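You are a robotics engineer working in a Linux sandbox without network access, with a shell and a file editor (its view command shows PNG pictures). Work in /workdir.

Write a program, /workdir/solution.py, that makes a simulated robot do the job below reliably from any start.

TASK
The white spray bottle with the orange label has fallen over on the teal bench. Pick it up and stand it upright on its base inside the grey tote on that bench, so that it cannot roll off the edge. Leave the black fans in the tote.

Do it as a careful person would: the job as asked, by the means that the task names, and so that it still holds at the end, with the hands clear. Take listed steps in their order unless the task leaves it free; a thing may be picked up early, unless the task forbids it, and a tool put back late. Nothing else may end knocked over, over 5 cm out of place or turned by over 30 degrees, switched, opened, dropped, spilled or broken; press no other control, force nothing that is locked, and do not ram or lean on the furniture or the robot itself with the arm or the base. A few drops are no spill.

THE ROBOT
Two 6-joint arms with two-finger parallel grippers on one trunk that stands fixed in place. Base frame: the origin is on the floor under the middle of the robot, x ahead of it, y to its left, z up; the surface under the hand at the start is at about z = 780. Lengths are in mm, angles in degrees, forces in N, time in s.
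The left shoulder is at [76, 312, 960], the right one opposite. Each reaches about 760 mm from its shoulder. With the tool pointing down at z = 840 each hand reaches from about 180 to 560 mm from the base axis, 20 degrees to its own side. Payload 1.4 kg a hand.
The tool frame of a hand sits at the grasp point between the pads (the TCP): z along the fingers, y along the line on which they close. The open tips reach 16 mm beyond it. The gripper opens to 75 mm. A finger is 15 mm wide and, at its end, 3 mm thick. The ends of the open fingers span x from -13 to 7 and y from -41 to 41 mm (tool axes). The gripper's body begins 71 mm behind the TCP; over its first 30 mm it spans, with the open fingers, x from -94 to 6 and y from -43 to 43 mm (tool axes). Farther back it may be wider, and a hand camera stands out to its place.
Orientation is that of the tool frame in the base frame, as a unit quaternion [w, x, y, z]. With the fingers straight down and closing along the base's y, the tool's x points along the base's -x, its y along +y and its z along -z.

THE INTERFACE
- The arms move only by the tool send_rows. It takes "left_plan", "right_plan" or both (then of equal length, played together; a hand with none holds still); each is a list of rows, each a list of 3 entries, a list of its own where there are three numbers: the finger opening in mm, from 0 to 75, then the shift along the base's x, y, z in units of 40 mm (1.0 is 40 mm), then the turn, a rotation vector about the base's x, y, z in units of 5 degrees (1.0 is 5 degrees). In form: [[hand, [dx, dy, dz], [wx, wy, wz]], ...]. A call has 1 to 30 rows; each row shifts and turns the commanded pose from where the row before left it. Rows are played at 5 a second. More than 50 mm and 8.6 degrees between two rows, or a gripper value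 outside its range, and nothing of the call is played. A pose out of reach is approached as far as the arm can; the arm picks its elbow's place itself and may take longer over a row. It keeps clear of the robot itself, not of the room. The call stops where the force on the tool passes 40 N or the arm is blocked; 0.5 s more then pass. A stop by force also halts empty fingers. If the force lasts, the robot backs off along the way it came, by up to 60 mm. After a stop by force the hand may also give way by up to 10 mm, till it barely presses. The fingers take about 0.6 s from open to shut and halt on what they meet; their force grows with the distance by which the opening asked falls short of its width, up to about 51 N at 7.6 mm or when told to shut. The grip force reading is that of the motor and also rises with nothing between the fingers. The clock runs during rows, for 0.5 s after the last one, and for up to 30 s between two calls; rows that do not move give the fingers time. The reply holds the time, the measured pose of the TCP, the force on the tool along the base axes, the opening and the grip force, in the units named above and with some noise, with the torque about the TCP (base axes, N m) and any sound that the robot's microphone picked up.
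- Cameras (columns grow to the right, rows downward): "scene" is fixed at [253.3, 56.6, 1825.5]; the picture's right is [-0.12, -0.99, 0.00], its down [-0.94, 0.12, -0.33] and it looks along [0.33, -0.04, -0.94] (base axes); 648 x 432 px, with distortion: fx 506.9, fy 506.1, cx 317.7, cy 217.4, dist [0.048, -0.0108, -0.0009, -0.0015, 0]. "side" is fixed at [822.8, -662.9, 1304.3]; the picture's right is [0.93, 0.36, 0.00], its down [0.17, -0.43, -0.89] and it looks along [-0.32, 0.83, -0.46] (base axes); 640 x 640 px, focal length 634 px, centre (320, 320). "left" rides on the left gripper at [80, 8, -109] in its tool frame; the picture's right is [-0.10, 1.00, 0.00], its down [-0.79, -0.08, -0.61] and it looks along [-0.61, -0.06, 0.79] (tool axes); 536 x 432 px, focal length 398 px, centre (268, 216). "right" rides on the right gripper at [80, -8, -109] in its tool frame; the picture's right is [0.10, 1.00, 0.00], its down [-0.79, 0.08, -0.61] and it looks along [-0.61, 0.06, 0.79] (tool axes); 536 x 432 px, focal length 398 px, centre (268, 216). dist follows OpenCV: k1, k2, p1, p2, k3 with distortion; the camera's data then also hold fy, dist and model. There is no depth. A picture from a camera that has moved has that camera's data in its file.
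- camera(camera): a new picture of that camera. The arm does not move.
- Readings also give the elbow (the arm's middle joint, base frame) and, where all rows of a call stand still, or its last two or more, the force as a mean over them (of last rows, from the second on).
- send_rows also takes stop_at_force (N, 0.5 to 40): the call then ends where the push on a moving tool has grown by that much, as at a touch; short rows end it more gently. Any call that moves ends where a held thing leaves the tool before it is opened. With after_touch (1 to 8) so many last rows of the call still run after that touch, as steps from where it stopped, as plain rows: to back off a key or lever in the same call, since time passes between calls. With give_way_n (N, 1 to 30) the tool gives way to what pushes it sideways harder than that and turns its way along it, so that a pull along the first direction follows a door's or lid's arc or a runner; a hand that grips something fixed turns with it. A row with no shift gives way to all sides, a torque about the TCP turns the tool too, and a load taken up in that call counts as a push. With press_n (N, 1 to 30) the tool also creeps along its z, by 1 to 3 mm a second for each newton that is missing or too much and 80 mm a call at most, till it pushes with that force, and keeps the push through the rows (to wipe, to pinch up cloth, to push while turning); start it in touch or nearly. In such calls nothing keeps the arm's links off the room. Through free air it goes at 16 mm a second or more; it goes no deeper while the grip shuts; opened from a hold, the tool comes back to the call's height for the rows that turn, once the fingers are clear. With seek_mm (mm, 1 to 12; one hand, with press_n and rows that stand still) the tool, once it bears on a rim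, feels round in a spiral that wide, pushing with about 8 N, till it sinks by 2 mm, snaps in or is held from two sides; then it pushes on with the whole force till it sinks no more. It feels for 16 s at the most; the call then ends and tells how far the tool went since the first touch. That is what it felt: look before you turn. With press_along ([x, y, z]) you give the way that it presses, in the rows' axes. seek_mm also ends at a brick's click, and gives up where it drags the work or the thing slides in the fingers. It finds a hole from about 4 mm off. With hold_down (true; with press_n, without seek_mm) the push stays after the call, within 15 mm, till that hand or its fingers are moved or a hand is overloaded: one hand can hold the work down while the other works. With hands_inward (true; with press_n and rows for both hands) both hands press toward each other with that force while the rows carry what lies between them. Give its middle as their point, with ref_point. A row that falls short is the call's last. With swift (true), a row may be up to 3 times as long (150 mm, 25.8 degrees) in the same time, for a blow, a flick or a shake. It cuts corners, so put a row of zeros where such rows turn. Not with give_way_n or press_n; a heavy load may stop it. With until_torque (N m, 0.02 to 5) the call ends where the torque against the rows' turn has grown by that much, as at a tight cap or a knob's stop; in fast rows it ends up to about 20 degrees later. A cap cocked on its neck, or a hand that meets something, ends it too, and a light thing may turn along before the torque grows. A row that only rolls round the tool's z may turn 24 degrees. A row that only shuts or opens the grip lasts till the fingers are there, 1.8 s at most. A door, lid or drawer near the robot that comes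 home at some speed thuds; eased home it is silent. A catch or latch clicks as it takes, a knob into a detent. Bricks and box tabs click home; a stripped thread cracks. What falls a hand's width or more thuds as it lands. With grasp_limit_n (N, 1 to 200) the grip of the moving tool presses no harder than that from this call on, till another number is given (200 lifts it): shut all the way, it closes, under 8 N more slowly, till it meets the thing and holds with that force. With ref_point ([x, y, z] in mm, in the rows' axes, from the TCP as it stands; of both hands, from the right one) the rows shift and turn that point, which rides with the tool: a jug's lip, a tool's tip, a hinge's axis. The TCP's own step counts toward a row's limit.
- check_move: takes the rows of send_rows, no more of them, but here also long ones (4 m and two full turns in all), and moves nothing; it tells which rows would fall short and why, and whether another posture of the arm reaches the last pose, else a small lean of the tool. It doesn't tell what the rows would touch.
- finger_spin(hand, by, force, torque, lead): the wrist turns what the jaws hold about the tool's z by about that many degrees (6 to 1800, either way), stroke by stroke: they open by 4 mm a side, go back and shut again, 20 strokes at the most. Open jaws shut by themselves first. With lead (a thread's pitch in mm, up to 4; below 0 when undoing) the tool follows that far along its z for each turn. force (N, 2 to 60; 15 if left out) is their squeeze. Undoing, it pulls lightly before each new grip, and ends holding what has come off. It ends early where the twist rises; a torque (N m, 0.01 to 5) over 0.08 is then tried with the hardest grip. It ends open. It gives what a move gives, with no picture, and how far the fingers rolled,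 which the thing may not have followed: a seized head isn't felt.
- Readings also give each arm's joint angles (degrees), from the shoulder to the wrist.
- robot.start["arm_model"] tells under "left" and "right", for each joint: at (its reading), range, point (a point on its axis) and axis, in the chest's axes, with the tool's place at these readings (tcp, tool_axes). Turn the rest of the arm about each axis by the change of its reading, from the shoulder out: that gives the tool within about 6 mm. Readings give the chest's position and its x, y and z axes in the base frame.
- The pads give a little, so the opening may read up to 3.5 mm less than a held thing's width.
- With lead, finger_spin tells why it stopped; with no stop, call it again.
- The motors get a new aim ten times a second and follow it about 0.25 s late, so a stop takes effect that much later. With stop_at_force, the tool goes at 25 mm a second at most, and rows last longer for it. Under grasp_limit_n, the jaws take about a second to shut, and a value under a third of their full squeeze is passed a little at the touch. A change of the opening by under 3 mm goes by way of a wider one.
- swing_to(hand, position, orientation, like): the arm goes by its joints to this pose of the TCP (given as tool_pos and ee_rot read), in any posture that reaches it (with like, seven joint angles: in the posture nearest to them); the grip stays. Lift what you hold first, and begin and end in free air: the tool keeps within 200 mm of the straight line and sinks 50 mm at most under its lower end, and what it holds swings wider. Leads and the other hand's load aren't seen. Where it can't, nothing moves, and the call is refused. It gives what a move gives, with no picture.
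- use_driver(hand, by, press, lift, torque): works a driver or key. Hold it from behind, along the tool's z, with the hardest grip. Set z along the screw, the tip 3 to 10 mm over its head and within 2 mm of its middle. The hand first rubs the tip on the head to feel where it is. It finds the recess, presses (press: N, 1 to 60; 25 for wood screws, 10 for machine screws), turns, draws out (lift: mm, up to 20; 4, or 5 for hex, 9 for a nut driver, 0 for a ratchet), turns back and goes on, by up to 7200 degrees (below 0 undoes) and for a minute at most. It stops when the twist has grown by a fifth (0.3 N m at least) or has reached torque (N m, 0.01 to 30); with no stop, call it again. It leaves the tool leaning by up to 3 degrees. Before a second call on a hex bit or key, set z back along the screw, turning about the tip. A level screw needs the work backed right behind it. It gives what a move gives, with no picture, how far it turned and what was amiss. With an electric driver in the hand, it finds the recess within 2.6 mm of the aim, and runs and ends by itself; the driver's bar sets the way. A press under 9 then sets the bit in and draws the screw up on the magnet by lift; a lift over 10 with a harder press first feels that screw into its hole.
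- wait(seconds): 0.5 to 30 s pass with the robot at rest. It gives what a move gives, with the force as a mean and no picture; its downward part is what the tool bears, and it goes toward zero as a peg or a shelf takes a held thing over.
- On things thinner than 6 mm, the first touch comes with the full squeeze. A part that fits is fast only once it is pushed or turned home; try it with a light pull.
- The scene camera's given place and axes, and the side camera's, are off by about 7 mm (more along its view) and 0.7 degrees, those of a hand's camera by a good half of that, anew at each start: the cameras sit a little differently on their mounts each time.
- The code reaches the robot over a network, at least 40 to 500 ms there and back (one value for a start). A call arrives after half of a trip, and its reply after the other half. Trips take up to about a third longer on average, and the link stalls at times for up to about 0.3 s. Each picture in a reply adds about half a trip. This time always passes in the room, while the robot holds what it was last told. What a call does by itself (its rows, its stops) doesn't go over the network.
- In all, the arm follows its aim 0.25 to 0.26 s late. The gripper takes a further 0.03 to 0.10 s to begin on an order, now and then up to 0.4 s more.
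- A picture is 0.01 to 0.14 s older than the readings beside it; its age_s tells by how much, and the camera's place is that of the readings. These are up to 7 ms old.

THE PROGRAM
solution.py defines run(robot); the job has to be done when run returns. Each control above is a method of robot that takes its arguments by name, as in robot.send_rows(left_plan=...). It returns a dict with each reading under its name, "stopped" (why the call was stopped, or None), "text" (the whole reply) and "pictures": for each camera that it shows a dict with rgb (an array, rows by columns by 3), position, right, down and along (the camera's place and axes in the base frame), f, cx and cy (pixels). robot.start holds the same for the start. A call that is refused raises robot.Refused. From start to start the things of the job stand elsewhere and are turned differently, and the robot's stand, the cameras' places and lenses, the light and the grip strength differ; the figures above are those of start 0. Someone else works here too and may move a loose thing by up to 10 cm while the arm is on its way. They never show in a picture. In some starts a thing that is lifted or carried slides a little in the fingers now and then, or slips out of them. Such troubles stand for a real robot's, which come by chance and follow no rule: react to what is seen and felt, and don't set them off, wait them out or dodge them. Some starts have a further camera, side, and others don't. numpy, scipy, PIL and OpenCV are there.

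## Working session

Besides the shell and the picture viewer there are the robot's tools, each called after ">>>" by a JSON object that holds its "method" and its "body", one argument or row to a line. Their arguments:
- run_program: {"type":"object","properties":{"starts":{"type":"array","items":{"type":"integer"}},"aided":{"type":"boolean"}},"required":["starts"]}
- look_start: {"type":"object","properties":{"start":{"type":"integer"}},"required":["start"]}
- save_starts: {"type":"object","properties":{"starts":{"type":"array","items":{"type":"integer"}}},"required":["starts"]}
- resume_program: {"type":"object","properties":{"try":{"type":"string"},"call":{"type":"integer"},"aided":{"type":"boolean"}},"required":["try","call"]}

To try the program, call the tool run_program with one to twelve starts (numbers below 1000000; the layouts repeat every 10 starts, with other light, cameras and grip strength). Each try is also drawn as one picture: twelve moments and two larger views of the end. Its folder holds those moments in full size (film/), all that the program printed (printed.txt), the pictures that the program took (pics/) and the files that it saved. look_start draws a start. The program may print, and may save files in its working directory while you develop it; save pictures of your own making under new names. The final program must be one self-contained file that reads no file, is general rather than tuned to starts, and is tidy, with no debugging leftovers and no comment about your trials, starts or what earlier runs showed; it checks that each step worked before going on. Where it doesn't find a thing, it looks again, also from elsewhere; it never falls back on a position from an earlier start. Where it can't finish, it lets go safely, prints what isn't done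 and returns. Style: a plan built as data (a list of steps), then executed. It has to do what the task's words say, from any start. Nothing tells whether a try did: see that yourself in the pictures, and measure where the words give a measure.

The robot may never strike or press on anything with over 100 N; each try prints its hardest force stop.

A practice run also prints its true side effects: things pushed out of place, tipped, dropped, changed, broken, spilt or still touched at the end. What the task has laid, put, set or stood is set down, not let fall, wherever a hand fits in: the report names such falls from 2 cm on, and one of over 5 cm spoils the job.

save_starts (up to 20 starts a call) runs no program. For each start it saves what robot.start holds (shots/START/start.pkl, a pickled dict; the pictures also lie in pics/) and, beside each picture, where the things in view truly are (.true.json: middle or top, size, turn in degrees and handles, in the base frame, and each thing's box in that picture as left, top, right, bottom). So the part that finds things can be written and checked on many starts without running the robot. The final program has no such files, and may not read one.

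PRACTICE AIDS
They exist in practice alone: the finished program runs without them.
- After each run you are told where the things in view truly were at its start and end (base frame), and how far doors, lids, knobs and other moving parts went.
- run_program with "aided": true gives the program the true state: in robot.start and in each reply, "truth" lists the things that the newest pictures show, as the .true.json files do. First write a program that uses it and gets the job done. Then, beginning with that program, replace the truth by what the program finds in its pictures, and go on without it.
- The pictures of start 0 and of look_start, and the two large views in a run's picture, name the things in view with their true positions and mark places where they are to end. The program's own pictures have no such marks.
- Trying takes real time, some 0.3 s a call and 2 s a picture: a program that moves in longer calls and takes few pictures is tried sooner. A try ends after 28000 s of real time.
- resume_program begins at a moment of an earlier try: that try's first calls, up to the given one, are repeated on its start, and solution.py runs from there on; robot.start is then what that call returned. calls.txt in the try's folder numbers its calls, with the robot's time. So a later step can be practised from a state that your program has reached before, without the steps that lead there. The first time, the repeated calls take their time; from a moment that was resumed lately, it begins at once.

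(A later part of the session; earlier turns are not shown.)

```bash
cd /workdir; ls; wc -l src/*.py; cat dev/build.sh; cat src/10_geom.py src/20_things.py src/30_chain.py
```

```text
dev
pics
runs
shots
solution.py
src
src_v1
src_v2
start0
  132 src/10_geom.py
  155 src/20_things.py
  100 src/30_chain.py
  314 src/40_vision.py
  274 src/50_planning.py
  145 src/60_arm.py
  389 src/70_job.py
 1509 total
#!/bin/bash
cd /workdir
if [ "$1" = final ]; then cat src/[1-8]*.py > solution.py; else cat src/[1-8]*.py dev/hook.py $2 > solution.py; fi
python3 -c "import ast;ast.parse(open('solution.py').read())" && wc -l solution.py
import itertools
import re
from dataclasses import dataclass
from functools import cached_property, reduce

import cv2
import numpy as np
from scipy import ndimage
from scipy.interpolate import make_interp_spline
from scipy.spatial import ConvexHull
from scipy.spatial.transform import Rotation

# ------------------------------------------------------------------ geometry
# Lengths are in mm and angles in degrees. A pose is a 4 x 4 matrix; most
# helpers also take stacks of them.

X, Y, Z = 0, 1, 2
UP = np.array([0.0, 0.0, 1.0])
inv = np.linalg.inv


def norm(v):
    return np.sqrt(np.einsum("...i,...i", v, v))


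def shift(x=0.0, y=0.0, z=0.0):
    at = np.stack(np.broadcast_arrays(x, y, z), -1)
    T = np.tile(np.eye(4), at.shape[:-1] + (1, 1))
    T[..., :3, 3] = at
    return T


def turn(axis, angle):
    angle = np.radians(angle)
    i, j = (axis + 1) % 3, (axis + 2) % 3
    T = np.tile(np.eye(4), np.shape(angle) + (1, 1))
    T[..., i, i] = T[..., j, j] = np.cos(angle)
    T[..., j, i], T[..., i, j] = np.sin(angle), -np.sin(angle)
    return T


def apply(T, points):
    """A point, or rows of points, of frame T in the axes of its parent."""
    points = np.asarray(points, float)
    if points.ndim == 1:
        return T[..., :3, :3] @ points + T[..., :3, 3]
    return points @ np.swapaxes(T[..., :3, :3], -1, -2) + T[..., None, :3, 3]


def rotvec(T):
    return np.degrees(Rotation.from_matrix(T[..., :3, :3]).as_rotvec())


def turned(T, vector, point):
    """T after a rotation (a rotation vector) about a point."""
    R = np.eye(4)
    R[:3, :3] = cv2.Rodrigues(np.radians(np.asarray(vector, float)))[0]
    return shift(*point) @ R @ shift(*-np.asarray(point)) @ T


def between(A, B, count):
    """Poses along the straight way from A to B, without A itself."""
    spin, step = rotvec(B @ inv(A)), B[:3, 3] - A[:3, 3]
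    return np.array([shift(*step * part) @ turned(A, spin * part, A[:3, 3])
                     for part in np.arange(1, count + 1) / count])


def tilt(T):
    """The angle between a frame's z and the vertical."""
    return np.degrees(np.arccos(np.clip(T[..., 2, 2], -1, 1)))


def righting(T):
    """The smallest rotation vector that makes a frame's z vertical."""
    axis = np.cross(T[:3, 2], UP)
    return axis / max(norm(axis), 1e-9) * tilt(T)


def bearing(v):
    return np.degrees(np.arctan2(v[..., 1], v[..., 0]))


def resampled(rows, at):
    """Rows blended linearly, at fractional row numbers."""
    return make_interp_spline(np.arange(len(rows)), rows, k=1)(at)


def wrap(angle):
    return (angle + 180) % 360 - 180


def box(xs, ys, zs):
    return np.array(list(itertools.product(xs, ys, zs)), float)


def ring(z, a, b, squareness=2.0, count=24):
    """Points on an oval of half-axes a and b round the z axis."""
    t = np.arange(count) * 2 * np.pi / count
    xy = np.column_stack([np.cos(t), np.sin(t)])
    xy = np.sign(xy) * np.abs(xy) ** (2 / squareness) * [a, b]
    return np.column_stack([xy, np.full(count, z)])


def drum(radius, z0, z1, count=24):
    return np.vstack([ring(z, radius, radius, count=count) for z in (z0, z1)])


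def slab(outline, half, bevel):
    """A plate with this outline in the xz plane and bevelled edges."""
    outer = np.array(outline, float)
    away = outer - outer.mean(0)
    inner = outer - bevel * away / np.abs(away).max(0)
    return np.array([(x, side * y, z) for side in (-1, 1)
                     for rim, y in ((outer, half - bevel), (inner, half))
                     for x, z in rim])


def faces(solid):
    """The outward planes of the convex hull of some points."""
    return np.unique(ConvexHull(solid).equations.round(4), axis=0)


def cloud(solids, spacing):
    """Points spread through convex solids, their corners among them."""
    corners = np.vstack(solids)
    lines = [np.linspace(a, b, int(norm(a - b) / spacing) + 2)
             for solid in solids for a, b in itertools.combinations(solid, 2)]
    points = np.vstack(lines)
    cells = np.round(points / spacing)
    return np.vstack([corners, points[np.unique(cells, axis=0, return_index=True)[1]]])


# ---------------------------------------------------------------- the bottle
# Its frame: origin in the middle of the base, z up through the neck, the
# nozzle toward -x, the front label toward -y.

WHITE, ORANGE = 1, 2
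WEIGHT = 8.0
BALANCE = np.array([0.0, 0.0, 85.0])
MIDDLE = np.array([0.0, 0.0, 135.0])
SECTIONS = [  # z, half width along x, half width along y
    (0, 47, 25), (5, 52, 28.4), (12, 52.5, 29), (98, 52, 29), (110, 49.7, 27.5),
    (120, 45.3, 25.3), (135, 37.5, 21), (150, 29.5, 19.7), (165, 21.5, 20),
    (180, 14, 14.4), (186, 14, 14), (209, 13.6, 13.5)]
SQUARENESS = 2.7


def bottle_solids():
    """The bottle as convex pieces with their colours, the belly first."""
    rings = [ring(z, a, b, np.interp(z, [120, 180], [SQUARENESS, 2])) for z, a, b in SECTIONS]
    body = [np.vstack(rings[i:j + 1]) for i, j in ((0, 5), (5, 6), (6, 8), (8, 9), (9, 11))]
    head = [slab(outline, 11.8, 1.5) for outline in (
        [(-44.5, 249), (-43.5, 270), (22, 267), (31, 259.5), (14, 237), (-10.5, 238)],
        [(10.5, 237.5), (21, 267), (31, 259.5), (39, 229.5), (33.5, 225.5)])]
    collar = [drum(16.1, 208.5, 226), drum(10.7, 226, 238)]
    nozzle = [slab([(-58.5, 252), (-58.5, 266.5), (-44.5, 266.5), (-44.5, 252)], 7.5, 1)]
    trigger = [slab(outline, 6.6, 1) for outline in (
        [(-40.5, 246.5), (-32, 244.5), (-40, 222), (-47, 221)],
        [(-39.5, 222), (-47, 222), (-43.5, 201.5), (-39, 201)])]
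    return ([(piece, WHITE) for piece in body + head]
            + [(piece, ORANGE) for piece in collar + nozzle + trigger])


def label_strips():
    """The orange parts of both labels as flat strips, with their normals."""
    strips = []
    for side, x0, x1, z0, z1 in ((-1, -47.5, 47.5, 13, 98), (1, -44.5, 44.5, 79, 86),
                                 (1, -44.5, -41, 17, 79), (1, 41, 44.5, 17, 79)):
        xs = np.linspace(x0, x1, int((x1 - x0) / 15) + 2)
        ys = side * 29 * (1 - np.abs(xs / 52) ** SQUARENESS) ** (1 / SQUARENESS)
        for a, b in itertools.pairwise(zip(xs, ys)):
            normal = side * np.array([a[1] - b[1], b[0] - a[0], 0])
            strips.append((np.array([(*end, z) for end in (a, b) for z in (z0, z1)]), normal))
    return strips


class BottleModel:
    """The bottle's shape, for drawing it and for keeping clear of it."""

    CELL, CORNER = 2.0, np.array([-110.0, -80.0, -50.0])

    def __init__(self):
        solids, strips = bottle_solids(), label_strips()
        self.solids = [piece for piece, _ in solids]
        pieces = self.solids + [piece for piece, _ in strips]
        self.corners = np.vstack(pieces)
        self.starts = np.cumsum([0] + [len(piece) for piece in pieces])
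        self.colour = np.array([0] + [c for _, c in solids] + [ORANGE] * len(strips), np.uint8)
        self.centres = np.array([piece.mean(0) for piece in pieces])
        self.normals = np.array([normal for _, normal in strips])
        self.points = np.vstack([ring(*section, SQUARENESS, 12) for section in
                                 SECTIONS[::2] + [(40, 52, 29), (70, 52, 29), (98, 52, 29)]]
                                + [cloud(self.solids[5:], 25)[::4]])
        self.field = self._distance_field()

    def _distance_field(self):
        grid = np.indices((110, 80, 185)).transpose(1, 2, 3, 0) * self.CELL + self.CORNER
        free = np.ones(grid.shape[:3], bool)
        for solid in self.solids:
            low, high = ((f(solid, 0) - self.CORNER) // self.CELL for f in (np.min, np.max))
            part = tuple(slice(int(a), int(b) + 2) for a, b in zip(low, high))
            planes = faces(solid)
            free[part] &= (grid[part] @ planes[:, :3].T + planes[:, 3]).max(-1) > 0.5
        outside, inside = (ndimage.distance_transform_edt(m, self.CELL) for m in (free, ~free))
        return (outside - inside).astype(np.float32)

    def distance(self, bottle, points):
        """How far points are from the bottle at this pose; below 0 inside it."""
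        cells = (apply(inv(bottle), points) - self.CORNER) / self.CELL
        nearest = np.clip(np.round(cells), 0, np.array(self.field.shape) - 1).astype(int)
        return self.field[tuple(np.moveaxis(nearest, -1, 0))] + self.CELL * np.maximum(
            norm(cells - nearest) - 1, 0) * 0.5

    def lowest(self, bottle):
        return apply(bottle, self.corners)[..., 2].min(-1)

    def back_to_front(self, eye):
        """The pieces that an eye (in the bottle's frame) may see, in painting order."""
        count = len(self.solids)
        depth = norm(self.centres - eye)
        depth[count:] = depth[0] - 0.01
        facing = ((eye - self.centres[count:]) * self.normals).sum(1) > 0
        shown = np.concatenate([np.ones(count, bool), facing])
        return [i for i in np.argsort(-depth) if shown[i]]


BOTTLE = BottleModel()

# ------------------------------------------------------------ bench and tote
# The tote's frame: origin under its middle at z = 0, y along its length.

BENCH, TOTE_FLOOR, RIM = 780.0, 784.0, 900.0
TOTE_OUTER, TOTE_INNER = np.array([150.0, 200.0]), np.array([134.0, 184.0])
RIM_WIDTH = 12.0
FAN_RADIUS, FAN_TOP = 47.0, 802.0
STAND = box((-60, 178), (-425, 425), (830, 895))


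def beyond(a, b):
    """Signed distance from a shape, given those along two directions square to each other."""
    return np.sqrt(np.maximum(a, 0) ** 2 + np.maximum(b, 0) ** 2) + np.minimum(np.maximum(a, b), 0)


def outside_box(points, half):
    """Signed distance from a box or rectangle round the origin."""
    overs = [np.abs(points[..., i]) - extent for i, extent in enumerate(half)]
    return reduce(beyond, overs)


@dataclass
class Room:
    """What stands on the bench besides the bottle."""
    tote: np.ndarray
    fans: np.ndarray

    def in_tote(self, points):
        """How far inside the tote's walls points are, seen from above."""
        return -outside_box(apply(inv(self.tote), points)[..., :2], TOTE_INNER)

    def floor_under(self, point):
        return TOTE_FLOOR if self.in_tote(point) > 0 else BENCH

    def distance(self, points):
        """How far points are from the tote's walls, the fans and the robot's stand."""
        flat = apply(inv(self.tote), points)[..., :2]
        wall = np.maximum(outside_box(flat, TOTE_OUTER), -outside_box(flat, TOTE_INNER))
        gap = beyond(wall, points[..., 2] - RIM)
        for fan in self.fans:
            across = norm(points[..., :2] - fan) - FAN_RADIUS
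            gap = np.minimum(gap, beyond(across, points[..., 2] - FAN_TOP))
        return np.minimum(gap, outside_box(points - STAND.mean(0), np.ptp(STAND, axis=0) / 2))

    def headroom(self, points):
        """The same, with the bench counted in."""
        return np.minimum(self.distance(points), points[..., 2] - BENCH)

    def gap_to(self, bottles):
        """How far the bottle is from all that, at each of some poses."""
        return self.distance(apply(bottles, BOTTLE.points)).min(-1)

    def walls(self):
        (x0, y0), (x1, y1) = TOTE_OUTER - RIM_WIDTH, TOTE_OUTER
        spans = [((s * x0, s * x1), (-y1, y1)) for s in (-1, 1)]
        spans += [((-x1, x1), (s * y0, s * y1)) for s in (-1, 1)]
        return [apply(self.tote, box(xs, ys, (BENCH, RIM))) for xs, ys in spans]


# ------------------------------------------------------------ the arm's model

SIDES = {"left": 1, "right": -1}
SHOULDER_OFFSET, UPPER_ARM, FOREARM, FOREARM_BEND, WRIST = 20.0, 264.0, 252.3, 13.76, 74.0
TOOL_OFFSET = np.array([44.0, 0.0, 166.4])
GIVE = np.array([0.75, 0.75, 0.75, 5.5, 5.5, 5.5])  # how each joint yields, degrees per N m
FRICTION = np.array([0.22, 0.65, 0.55, 0.65, 0.3, 0.18])  # how far each joint trails its aim
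OPEN = 75.0


def finger_solids(gap):
    blade = [(5, 16, 3), (-9, 16, 3), (5, -20, 11), (-58, -38, 8), (5, -71, 30), (-58, -71, 28)]
    heel = [(-58, -38, 8), (-100, -54, 20), (-100, -71, 20), (-58, -71, 28)]
    return [np.array([(x, side * (gap / 2 + y), z) for x, z, thick in part for y in (0, thick)])
            for side in (-1, 1) for part in (blade, heel)]


def camera_solids(side):
    lens = 8 * side
    return [box((-14, 80), (lens - 5, lens + 5), (-123, -113)),
            apply(shift(87, lens, -118) @ turn(Y, -38), box(*[(-11, 11)] * 3))]


PALM = [box((-94, 6), (-50, 50), (-101, -71)), apply(shift(-TOOL_OFFSET[0]), drum(32, -200, -101, 8))]
LINKS = [[box((-38, 38), (-38, 38), (40, UPPER_ARM + 35))],
         [box((-70, 30), (-38, 38), (-20, FOREARM + 10))],
         [box((-87, -32), (-33, 33), (-50, 33)), box((-38, 38), (-52, 52), (-110, -42))]]


class Chain:
    """Kinematics and shape of one arm; q holds its six joint angles."""

    def __init__(self, hand, start):
        model = start["arm_model"][hand]
        self.hand, self.side = hand, SIDES[hand]
        self.low, self.high = np.delete(model["range"], 2, axis=0).T
        self.low[2] = FOREARM_BEND
        self.foot = np.add(start["chest position"], [*model["point"][0][:2], model["point"][1][2]])
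        self.link_points = [cloud(solids, 45) for solids in LINKS[1:]]
        self.clouds = {}

    def frames(self, q):
        """The frames of upper arm, forearm, wrist and tool."""
        q = np.moveaxis(np.asarray(q, float), -1, 0)
        upper = shift(*self.foot) @ turn(Z, -self.side * q[0]) @ shift(SHOULDER_OFFSET) @ turn(Y, q[1])
        fore = upper @ shift(z=UPPER_ARM) @ turn(Y, q[2] - FOREARM_BEND)
        wrist = fore @ shift(z=FOREARM) @ turn(Y, q[3] + FOREARM_BEND) @ shift(z=WRIST)
        hand = wrist @ turn(X, self.side * (90 - q[4])) @ turn(Z, -self.side * q[5])
        return upper, fore, wrist, hand @ shift(*TOOL_OFFSET)

    def tool(self, q):
        return self.frames(q)[3]

    def solve(self, T, least_bend=0.0):
        """Joint angles for tool poses, and the slack left to the nearest joint
        limit (degrees) or to the arm's full stretch (mm): below 0 is out of reach."""
        centre = apply(T, -TOOL_OFFSET) - self.foot
        swing = bearing(centre)
        R = (turn(Z, -swing) @ T)[..., :3, :3]
        pitch = np.arctan2(R[..., 0, 2], R[..., 2, 2])
        lean = np.degrees(np.arcsin(np.clip(R[..., 1, 2], -1, 1)))
        out = norm(centre[..., :2]) - SHOULDER_OFFSET - WRIST * np.sin(pitch)
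        up = centre[..., 2] - WRIST * np.cos(pitch)
        span = np.hypot(out, up)
        bend = np.arccos(np.clip((span ** 2 - UPPER_ARM ** 2 - FOREARM ** 2) / (2 * UPPER_ARM * FOREARM),
                                 -1, np.cos(np.radians(least_bend))))
        shoulder = np.degrees(np.arctan2(out, up) - np.arctan2(
            FOREARM * np.sin(bend), UPPER_ARM + FOREARM * np.cos(bend)))
        elbow = np.degrees(bend) + FOREARM_BEND
        across = R[..., 0, :] * np.cos(pitch)[..., None] - R[..., 2, :] * np.sin(pitch)[..., None]
        q = np.stack([-self.side * swing, shoulder, elbow,
                      wrap(np.degrees(pitch) - shoulder - elbow),
                      90 + self.side * lean, self.side * bearing(across)], -1)
        slack = np.minimum(q - self.low, self.high - q).min(-1)
        return q, np.minimum(slack, UPPER_ARM + FOREARM - span)

    def sag(self, q, place):
        """How far the joints yield to each newton of weight at a place in the tool frame."""
        upper, fore, wrist, tool = self.frames(q)
        load = apply(tool, place)
        joints = [(upper, Y, 0), (upper, Y, 1), (fore, Y, 1), (wrist @ shift(z=-WRIST), Y, 1),
                  (wrist, X, -self.side), (tool @ shift(*-TOOL_OFFSET), Z, -self.side)]
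        torques = [sense * np.cross(load - frame[..., :3, 3], frame[..., :3, axis])[..., 2]
                   for frame, axis, sense in joints]
        return GIVE * np.stack(torques, -1) / 1000

    def solids(self, q, gap):
        """The whole arm as convex solids in the base frame."""
        groups = LINKS + [PALM + finger_solids(gap) + camera_solids(self.side)]
        return [apply(frame, solid) for frame, group in zip(self.frames(q), groups) for solid in group]

    def points(self, q, gap):
        """Points all over forearm, wrist and hand, in the base frame."""
        if gap not in self.clouds:
            self.clouds[gap] = np.vstack([cloud(PALM, 26), cloud(camera_solids(self.side), 12),
                                          cloud(finger_solids(gap), 18)])
        groups = self.link_points + [self.clouds[gap]]
        return np.concatenate([apply(*pair) for pair in zip(self.frames(q)[1:], groups)], -2)
```

```bash
cd /workdir; cat src/40_vision.py
```

```text
# -------------------------------------------------------------------- vision

WORK_AREA = ((120, 1000), (-750, 750))  # x and y between which things are looked for


def sample(image, pixels):
    method = cv2.INTER_NEAREST if image.dtype == np.uint8 else cv2.INTER_LINEAR
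    grid = pixels.astype(np.float32).reshape(len(pixels), -1, 2)
    return cv2.remap(image, grid, None, method).reshape(pixels.shape[:-1] + image.shape[2:])


class View:
    """A picture, where its camera stood, and the solids that may hide things in it."""

    def __init__(self, picture, correction, blockers):
        self.lens = picture
        left, _, right = np.linalg.svd(np.column_stack([picture[k] for k in ("right", "down", "along")]))
        self.axes = correction[:3, :3] @ left @ right
        self.eye = apply(correction, picture["position"])
        self.rgb = np.asarray(picture["rgb"], np.float32)[..., :3]
        red, green, blue = np.moveaxis(self.rgb, -1, 0)
        self.white = np.sqrt(self.rgb.min(2) / 255)
        self.orange = (np.clip(2 * (red - blue) / (red + 25) - 0.3, 0, 1)
                       * np.clip(6 * (red - green) / (red + 25) + 0.6, 0, 1))
        self.teal = np.clip(8 * (np.minimum(green, blue + 20) - red) / (green + 25) - 0.8, 0, 1)
        self.blockers = list(blockers)
        self.planes = [faces(solid) for solid in self.blockers]

    def block(self, solids):
        self.planes += [faces(solid) for solid in solids]

    def project(self, points):
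        local = (points - self.eye) @ self.axes
        x, y = np.moveaxis(local[..., :2] / np.maximum(local[..., 2:], 8), -1, 0)
        k1, k2, p1, p2, k3 = self.lens.get("dist", np.zeros(5))
        r = np.minimum(x * x + y * y, 1.5)
        grow = 1 + r * (k1 + r * (k2 + r * k3))
        x, y = (x * grow + 2 * p1 * x * y + p2 * (r + 2 * x * x),
                y * grow + 2 * p2 * x * y + p1 * (r + 2 * y * y))
        f = self.lens["f"]
        return np.stack([self.lens["cx"] + f * x, self.lens["cy"] + self.lens.get("fy", f) * y], -1) - 0.5

    def shows(self, pixels):
        return ((pixels > 2) & (pixels < np.array(self.white.shape[::-1]) - 3)).all(-1)

    def at_height(self, point, z):
        """Where the line of sight through a point meets a level plane."""
        return self.eye + (point - self.eye) * (z - self.eye[2]) / (point[2] - self.eye[2])

    def hidden(self, points, margin):
        """Which points lie behind a blocker, each taken as grown by a margin."""
        hidden = np.zeros(len(points), bool)
        for planes in self.planes:
            near = planes[:, :3] @ self.eye + planes[:, 3] - margin
            far = points @ planes[:, :3].T + planes[:, 3] - margin
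            crossing = near / np.where(near == far, 1e-9, near - far)
            enter = np.where(near > 0, np.where(far > 0, 2, crossing), 0).max(1)
            hidden |= enter < np.where((near <= 0) & (far > 0), crossing, 1).min(1)
        return hidden

    def unblocked(self, border=5):
        """A picture that is 0 on the blockers and some pixels round them, else 1."""
        mask = np.ones(self.white.shape, np.uint8)
        for solid in self.blockers:
            cv2.fillConvexPoly(mask, cv2.convexHull(self.project(solid).astype(np.int32)), 0)
        return cv2.erode(mask, np.ones((2 * border + 1,) * 2), borderValue=1).astype(np.float32)

    def likeness(self):
        """For and against each pixel being the bottle's white, and its orange."""
        bench = self.rgb[..., 1][self.teal > 0.9]
        level = np.median(bench) if bench.size else 130.0
        white = np.clip((self.rgb.min(2) / level - 1.05) / 0.2, -1, 1)
        seen = self.unblocked()
        return seen * white, seen * np.maximum(3 * self.orange - 1, 0.3 * white - 0.5)


def plan_grid(z, cell, area=WORK_AREA):
    """Points of a level plane, x along the rows and y along the columns."""
    xs, ys = (np.arange(*span, cell) for span in area)
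    return np.stack(np.broadcast_arrays(xs[:, None], ys, float(z)), -1)


def paint(view, bottle, shape=None, corner=0.0, scale=1.0):
    """Draws the bottle's pieces by number; also gives the edges of their outlines."""
    pixels = ((view.project(apply(bottle, BOTTLE.corners)) - corner) * scale).astype(np.float32)
    fine = np.round(pixels * 16).astype(np.int32)
    pieces, edges = np.zeros(shape or view.white.shape, np.uint8), []
    for i in BOTTLE.back_to_front(apply(inv(bottle), view.eye)):
        first, last = BOTTLE.starts[i:i + 2]
        hull = first + cv2.convexHull(pixels[first:last], returnPoints=False)[:, 0]
        cv2.fillConvexPoly(pieces, fine[hull], int(i) + 1, shift=4)
        edges += [(a, b, i + 1) for a, b in zip(hull, (*hull[1:], hull[0]))]
    return pieces, pixels, np.array(edges)


def outline(view, bottle):
    """Points on the bottle's visible outlines and colour borders: their places,
    their outward normals in the picture, and the colours inside and outside."""
    pieces, pixels, edges = paint(view, bottle)
    run = pixels[edges[:, 1]] - pixels[edges[:, 0]]
    lengths = np.minimum(norm(run), 600) + 1e-6
    ends = np.cumsum(lengths)
    marks = np.arange(0, ends[-1], max(2.5, ends[-1] / 1500))
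    k = np.searchsorted(ends, marks)
    left = ((ends[k] - marks) / lengths[k])[:, None]
    points = apply(bottle, BOTTLE.corners[edges[k, 0]] * left + BOTTLE.corners[edges[k, 1]] * (1 - left))
    normals = run[k, ::-1] * [1, -1] / (norm(run[k])[:, None] + 1e-6)
    at = view.project(points)
    inside, outside = BOTTLE.colour[edges[k, 2]], BOTTLE.colour[sample(pieces, at + 1.8 * normals)]
    keep = (sample(pieces, at - 0.8 * normals) == edges[k, 2]) & (inside != outside) & view.shows(at)
    keep &= (points - view.eye) @ view.axes[:, 2] > 25
    keep[keep] = ~view.hidden(points[keep], 3)
    return points[keep], normals[keep], inside[keep], outside[keep]


def edge_offsets(view, points, normals, inside, outside, reach):
    """How many pixels along each normal the expected edge is seen, and how surely."""
    steps = np.arange(-8, 9) * reach / 6
    lines = view.project(points)[:, None] + normals[:, None] * steps[:, None]
    orange = 0.3 * sample(view.orange, lines)
    signal = np.where((inside == ORANGE)[:, None], orange,
                      np.where((outside == ORANGE)[:, None], -orange, sample(view.white, lines)))
    drop = np.maximum(signal[:, :-4] + signal[:, 1:-3] - signal[:, 3:-1] - signal[:, 4:], 0) / 2
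    steps = steps[2:-2]
    best = np.clip((drop * np.exp(-0.7 * (steps / reach) ** 2)).argmax(1), 1, len(steps) - 2)
    before, peak, after = (drop[np.arange(len(best)), best + i] for i in (-1, 0, 1))
    part = np.clip((after - before) / (2 * np.maximum(2 * peak - before - after, 1e-3)), -1, 1)
    return steps[best] + part * reach / 6, np.clip(peak / 0.08, 0, 1) ** 2


def agreement(view, bottle):
    """The share of the bottle's visible outline that the picture confirms."""
    seen = outline(view, bottle)
    if len(seen[0]) < 25:
        return 0.0
    near = max(1.5, 0.8 * view.lens["f"] / norm(seen[0] - view.eye).min())
    offsets, sure = edge_offsets(view, *seen, 2 * near)
    return float(np.mean(sure * (np.abs(offsets) < near)))


def fit_bottle(views, guess, anchor=MIDDLE, loose=(30, 10), drift=0.01, floor=None, first=20):
    """Fits the bottle's pose to its edges in some pictures.

    loose: how far the guess may be off (mm at the anchor point, degrees);
    drift: how far each camera may be from its given place; floor: the height
    at which the bottle rests; first: how far (mm) edges are looked for at first.
    Gives the pose and each camera's offset."""
    count = 6 + 3 * len(views)
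    stiffness = np.concatenate([np.repeat(loose, 3), np.full(count - 6, drift)]) ** -2.0
    bottle, offsets = guess, np.zeros((len(views), 3))
    for search in np.geomspace(first, 2, 11):
        centre, rows = apply(bottle, anchor), []
        for i, view in enumerate(views):
            points, normals, *colours = outline(view, shift(*-offsets[i]) @ bottle)
            if len(points) < 10:
                continue
            reach = max(3, search * view.lens["f"] / np.median(norm(points - view.eye)))
            found, sure = edge_offsets(view, points, normals, *colours, reach)
            moved = view.project(points[:, None] + 0.1 * np.eye(3)) - view.project(points)[:, None]
            slope = 10 * (moved * normals[:, None]).sum(-1)
            rates = np.zeros((len(points), count))
            rates[:, :6] = np.hstack([slope, np.radians(np.cross(points + offsets[i] - centre, slope))])
            rates[:, 6 + 3 * i:9 + 3 * i] = -slope
            rows.append(np.column_stack([rates / reach, found / reach, sure]))
        if not rows:
            break
        rates, found, sure = np.split(np.vstack(rows), [count, count + 1], axis=1)
        pull = np.concatenate([apply(guess, anchor) - centre, rotvec(guess @ inv(bottle)), -offsets.ravel()])
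        known, wanted = np.diag(stiffness), stiffness * pull
        if floor is not None:
            corners = apply(bottle, BOTTLE.corners)
            low = corners[corners[:, 2].argmin()]
            rate = np.concatenate([UP, np.radians(np.cross(low - centre, UP)), np.zeros(count - 6)])
            known, wanted = known + np.outer(rate, rate) / 4, wanted + rate * (floor - low[2]) / 4
        step = np.zeros(count)
        for _ in range(3):
            weighted = rates * sure * 2 / (1 + ((found - rates @ step[:, None]) / 0.3) ** 2)
            step = np.linalg.solve(weighted.T @ rates + known, weighted.T @ found[:, 0] + wanted)
        bottle = shift(*step[:3]) @ turned(bottle, step[3:6], centre)
        offsets = offsets + step[6:].reshape(-1, 3)
    return bottle, offsets


def resting_poses():
    """Ways for the bottle to stand, lean or lie, with its middle over the origin."""
    for lean, roll in [(0, 0), *itertools.product((35, 65, 90), (0, 90, 180, 270))]:
        for heading in range(0, 360, 15):
            bottle = turn(Z, heading) @ turn(Y, lean) @ turn(Z, roll) @ shift(*-MIDDLE)
            yield shift(z=BENCH - BOTTLE.lowest(bottle)) @ bottle


def bottle_guesses(view, white, orange):
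    """Poses whose drawing matches the colours round the likeliest spots, best first."""
    grid = plan_grid(BENCH + 80, 6)
    near_white, near_orange = (ndimage.gaussian_filter(sample(np.maximum(m, 0), view.project(grid)), 7)
                               for m in (white, orange))
    promise, guesses = near_white * np.sqrt(near_orange), []
    for _ in range(3):
        spot = grid.reshape(-1, 3)[promise.argmax()]
        if promise.max() < 0.002:
            break
        promise[norm(grid - spot) < 220] = 0
        scale = norm(spot - view.eye) / view.lens["f"] / 4
        corner = view.project(spot) - 90 / scale
        window = corner + plan_grid(0, 1, ((0, 180), (0, 180)))[..., 1::-1] / scale
        maps = [sample(cv2.GaussianBlur(m, (0, 0), 1), window) for m in (white, orange)]
        for bottle in resting_poses():
            middle = view.at_height(spot, apply(bottle, MIDDLE)[2])
            bottle = shift(*middle[:2]) @ bottle
            drawn = BOTTLE.colour[paint(view, bottle, (100, 100), corner + 40 / scale, scale)[0]]
            match = sum(cv2.matchTemplate(m, (drawn == colour).astype(np.float32), cv2.TM_CCORR)
                        for m, colour in zip(maps, (WHITE, ORANGE)))
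            _, score, _, best = cv2.minMaxLoc(match)
            across = (view.project(middle + np.eye(3)[:2]) - view.project(middle)).T
            guesses.append((score, shift(*np.linalg.solve(across, (np.array(best) - 40) / scale)) @ bottle))
    return [bottle for _, bottle in sorted(guesses, key=lambda guess: -guess[0])]


def find_bottle(view):
    """The bottle's pose from one picture, or None."""
    white, orange = view.likeness()
    best, best_score = None, 0.0
    for guess in bottle_guesses(view, white, orange)[:14]:
        bottle, _ = fit_bottle([view], guess, loose=(25, 15))
        drawn = BOTTLE.colour[paint(view, bottle)[0]]
        pixel = norm(apply(bottle, MIDDLE) - view.eye) / view.lens["f"]
        area = white[drawn == WHITE].sum() + orange[drawn == ORANGE].sum()
        edges = agreement(view, bottle)
        if edges > 0.45 and area * pixel ** 2 > 1200 and area * edges > best_score:
            best, best_score = bottle, area * edges
    return best


def refind_bottle(view, guess, anchor, span, loose):
    """The bottle's pose within `span` mm and `loose` degrees of a guess, and its agreement."""
    orange = cv2.resize(view.likeness()[1], None, fx=0.5, fy=0.5, interpolation=cv2.INTER_AREA)
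    steps = np.linspace(-span, span, 2 * int(span / 8) + 1)
    moves = box(steps, steps, (-span / 2, 0, span / 2)) @ view.axes.T
    overlap = np.array([orange[BOTTLE.colour[paint(view, moved, orange.shape, 0.5, 0.5)[0]] == ORANGE].sum()
                        for moved in shift(*moves.T) @ guess])
    starts = [guess, *shift(*moves[np.argsort(-overlap)[:3]].T) @ guess]
    fits = [fit_bottle([view], start, anchor, (span, loose), first=8)[0] for start in starts]
    return max(((fit, agreement(view, fit)) for fit in fits), key=lambda pair: pair[1])


def rim_lines(inset):
    """Points along the tote's four sides, this far inside its outline."""
    x, y = TOTE_OUTER - inset
    along = np.linspace(-0.93, 0.93, 24)
    sides = [(s * x, along * y) for s in (-1, 1)] + [(along * x, s * y) for s in (-1, 1)]
    return np.array([np.column_stack(np.broadcast_arrays(a, b, RIM)) for a, b in sides])


def rim_match(view, totes, blur):
    """How well each of some poses lays the tote's rim on a light band round a grey inside."""
    soft = cv2.GaussianBlur(view.rgb, (0, 0), blur)
    seen = view.unblocked()
    insets = (-4.5, 2.5, RIM_WIDTH - 2.5, RIM_WIDTH + 4.5)
    lines = [view.project(apply(totes, rim_lines(inset).reshape(-1, 3))) for inset in insets]
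    beyond, outer, inner, within = (np.log(sample(soft, line) + 10) for line in lines)
    contrast = np.minimum(norm(outer - beyond), 0.35) + np.clip((inner - within).sum(-1) / 1.7, -0.1, 0.35)
    known = sample(seen, lines[0]) * view.shows(lines[0])
    sides = (contrast * known + 0.1 * (1 - known)).reshape(len(totes), 4, -1).mean(-1)
    green = sample(view.teal, np.concatenate(lines[2:], 1)).mean(-1)
    return np.sqrt(np.maximum(sides, 0)).mean(-1) - green


def tote_guesses(view):
    """Poses at which the tote would cover a gap in the teal of the bench, best first."""
    cell = 10
    grid = plan_grid(RIM, cell, ((0, 1300), (-1000, 1000)))
    teal = sample(view.teal, view.project(grid))
    places = np.zeros((0, 4))
    for yaw in range(-90, 90, 6):
        cells = apply(turn(Z, -yaw), plan_grid(0, cell, ((-300, 301), (-300, 301))))
        out = outside_box(cells[..., :2], TOTE_OUTER)
        inside, round_it = out < -5, (out > 5) & (out < 45)
        fit = cv2.filter2D(teal, -1, round_it / round_it.sum() - 4 * inside / inside.sum())
        peaks = (fit == ndimage.maximum_filter(fit, 9)) & (fit > 0.03)
        places = np.vstack([places, np.column_stack([grid[peaks][:, :2], np.full(peaks.sum(), yaw), fit[peaks]])])
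    return [shift(x, y) @ turn(Z, yaw) for x, y, yaw, _ in places[np.argsort(-places[:, 3])[:12]]]


def find_tote(view, guesses):
    """The tote's pose near one of some guesses, or None."""
    best = None, 0.38
    for tote in guesses:
        for span, step, blur in ((70, 7, 1.8), (9, 3, 1.0), (3, 1, 0.7)):
            moves = np.arange(-span, span + 1, step)
            dx, dy, spin = box(moves, moves, np.arange(-2, 3) * step * 0.28).T
            totes = tote @ shift(dx, dy) @ turn(Z, spin)
            match = rim_match(view, totes, blur)
            tote = totes[match.argmax()]
        if match.max() > best[1]:
            best = tote, match.max()
    return best[0]


def find_fans(view, room, bottle, least=0.13):
    """The middles of the dark discs on the tote's floor that show at least this share of their edge."""
    view.blockers += room.walls() + ([] if bottle is None else [apply(bottle, solid) for solid in BOTTLE.solids])
    middles = apply(room.tote, plan_grid(FAN_TOP, 3, [(-r, r) for r in TOTE_INNER - FAN_RADIUS + 5])).reshape(-1, 3)
    light, seen = np.log(cv2.GaussianBlur(view.rgb.mean(2), (0, 0), 0.8) + 8), view.unblocked(2)
    inner, outer = (view.project(middles[:, None] + ring(0, r, r, count=36))
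                    for r in (FAN_RADIUS - 4, FAN_RADIUS + 7))
    step = np.clip((sample(light, outer) - sample(light, inner) - 0.15) / 0.2, -1, 1)
    match = (step * sample(seen, inner) * sample(seen, outer)).mean(1)
    fans = []
    while match.max() > least:
        fans.append(middles[match.argmax(), :2])
        match[norm(middles[:, :2] - fans[-1]) < 1.8 * FAN_RADIUS] = 0
    return np.array(fans).reshape(-1, 2)
```

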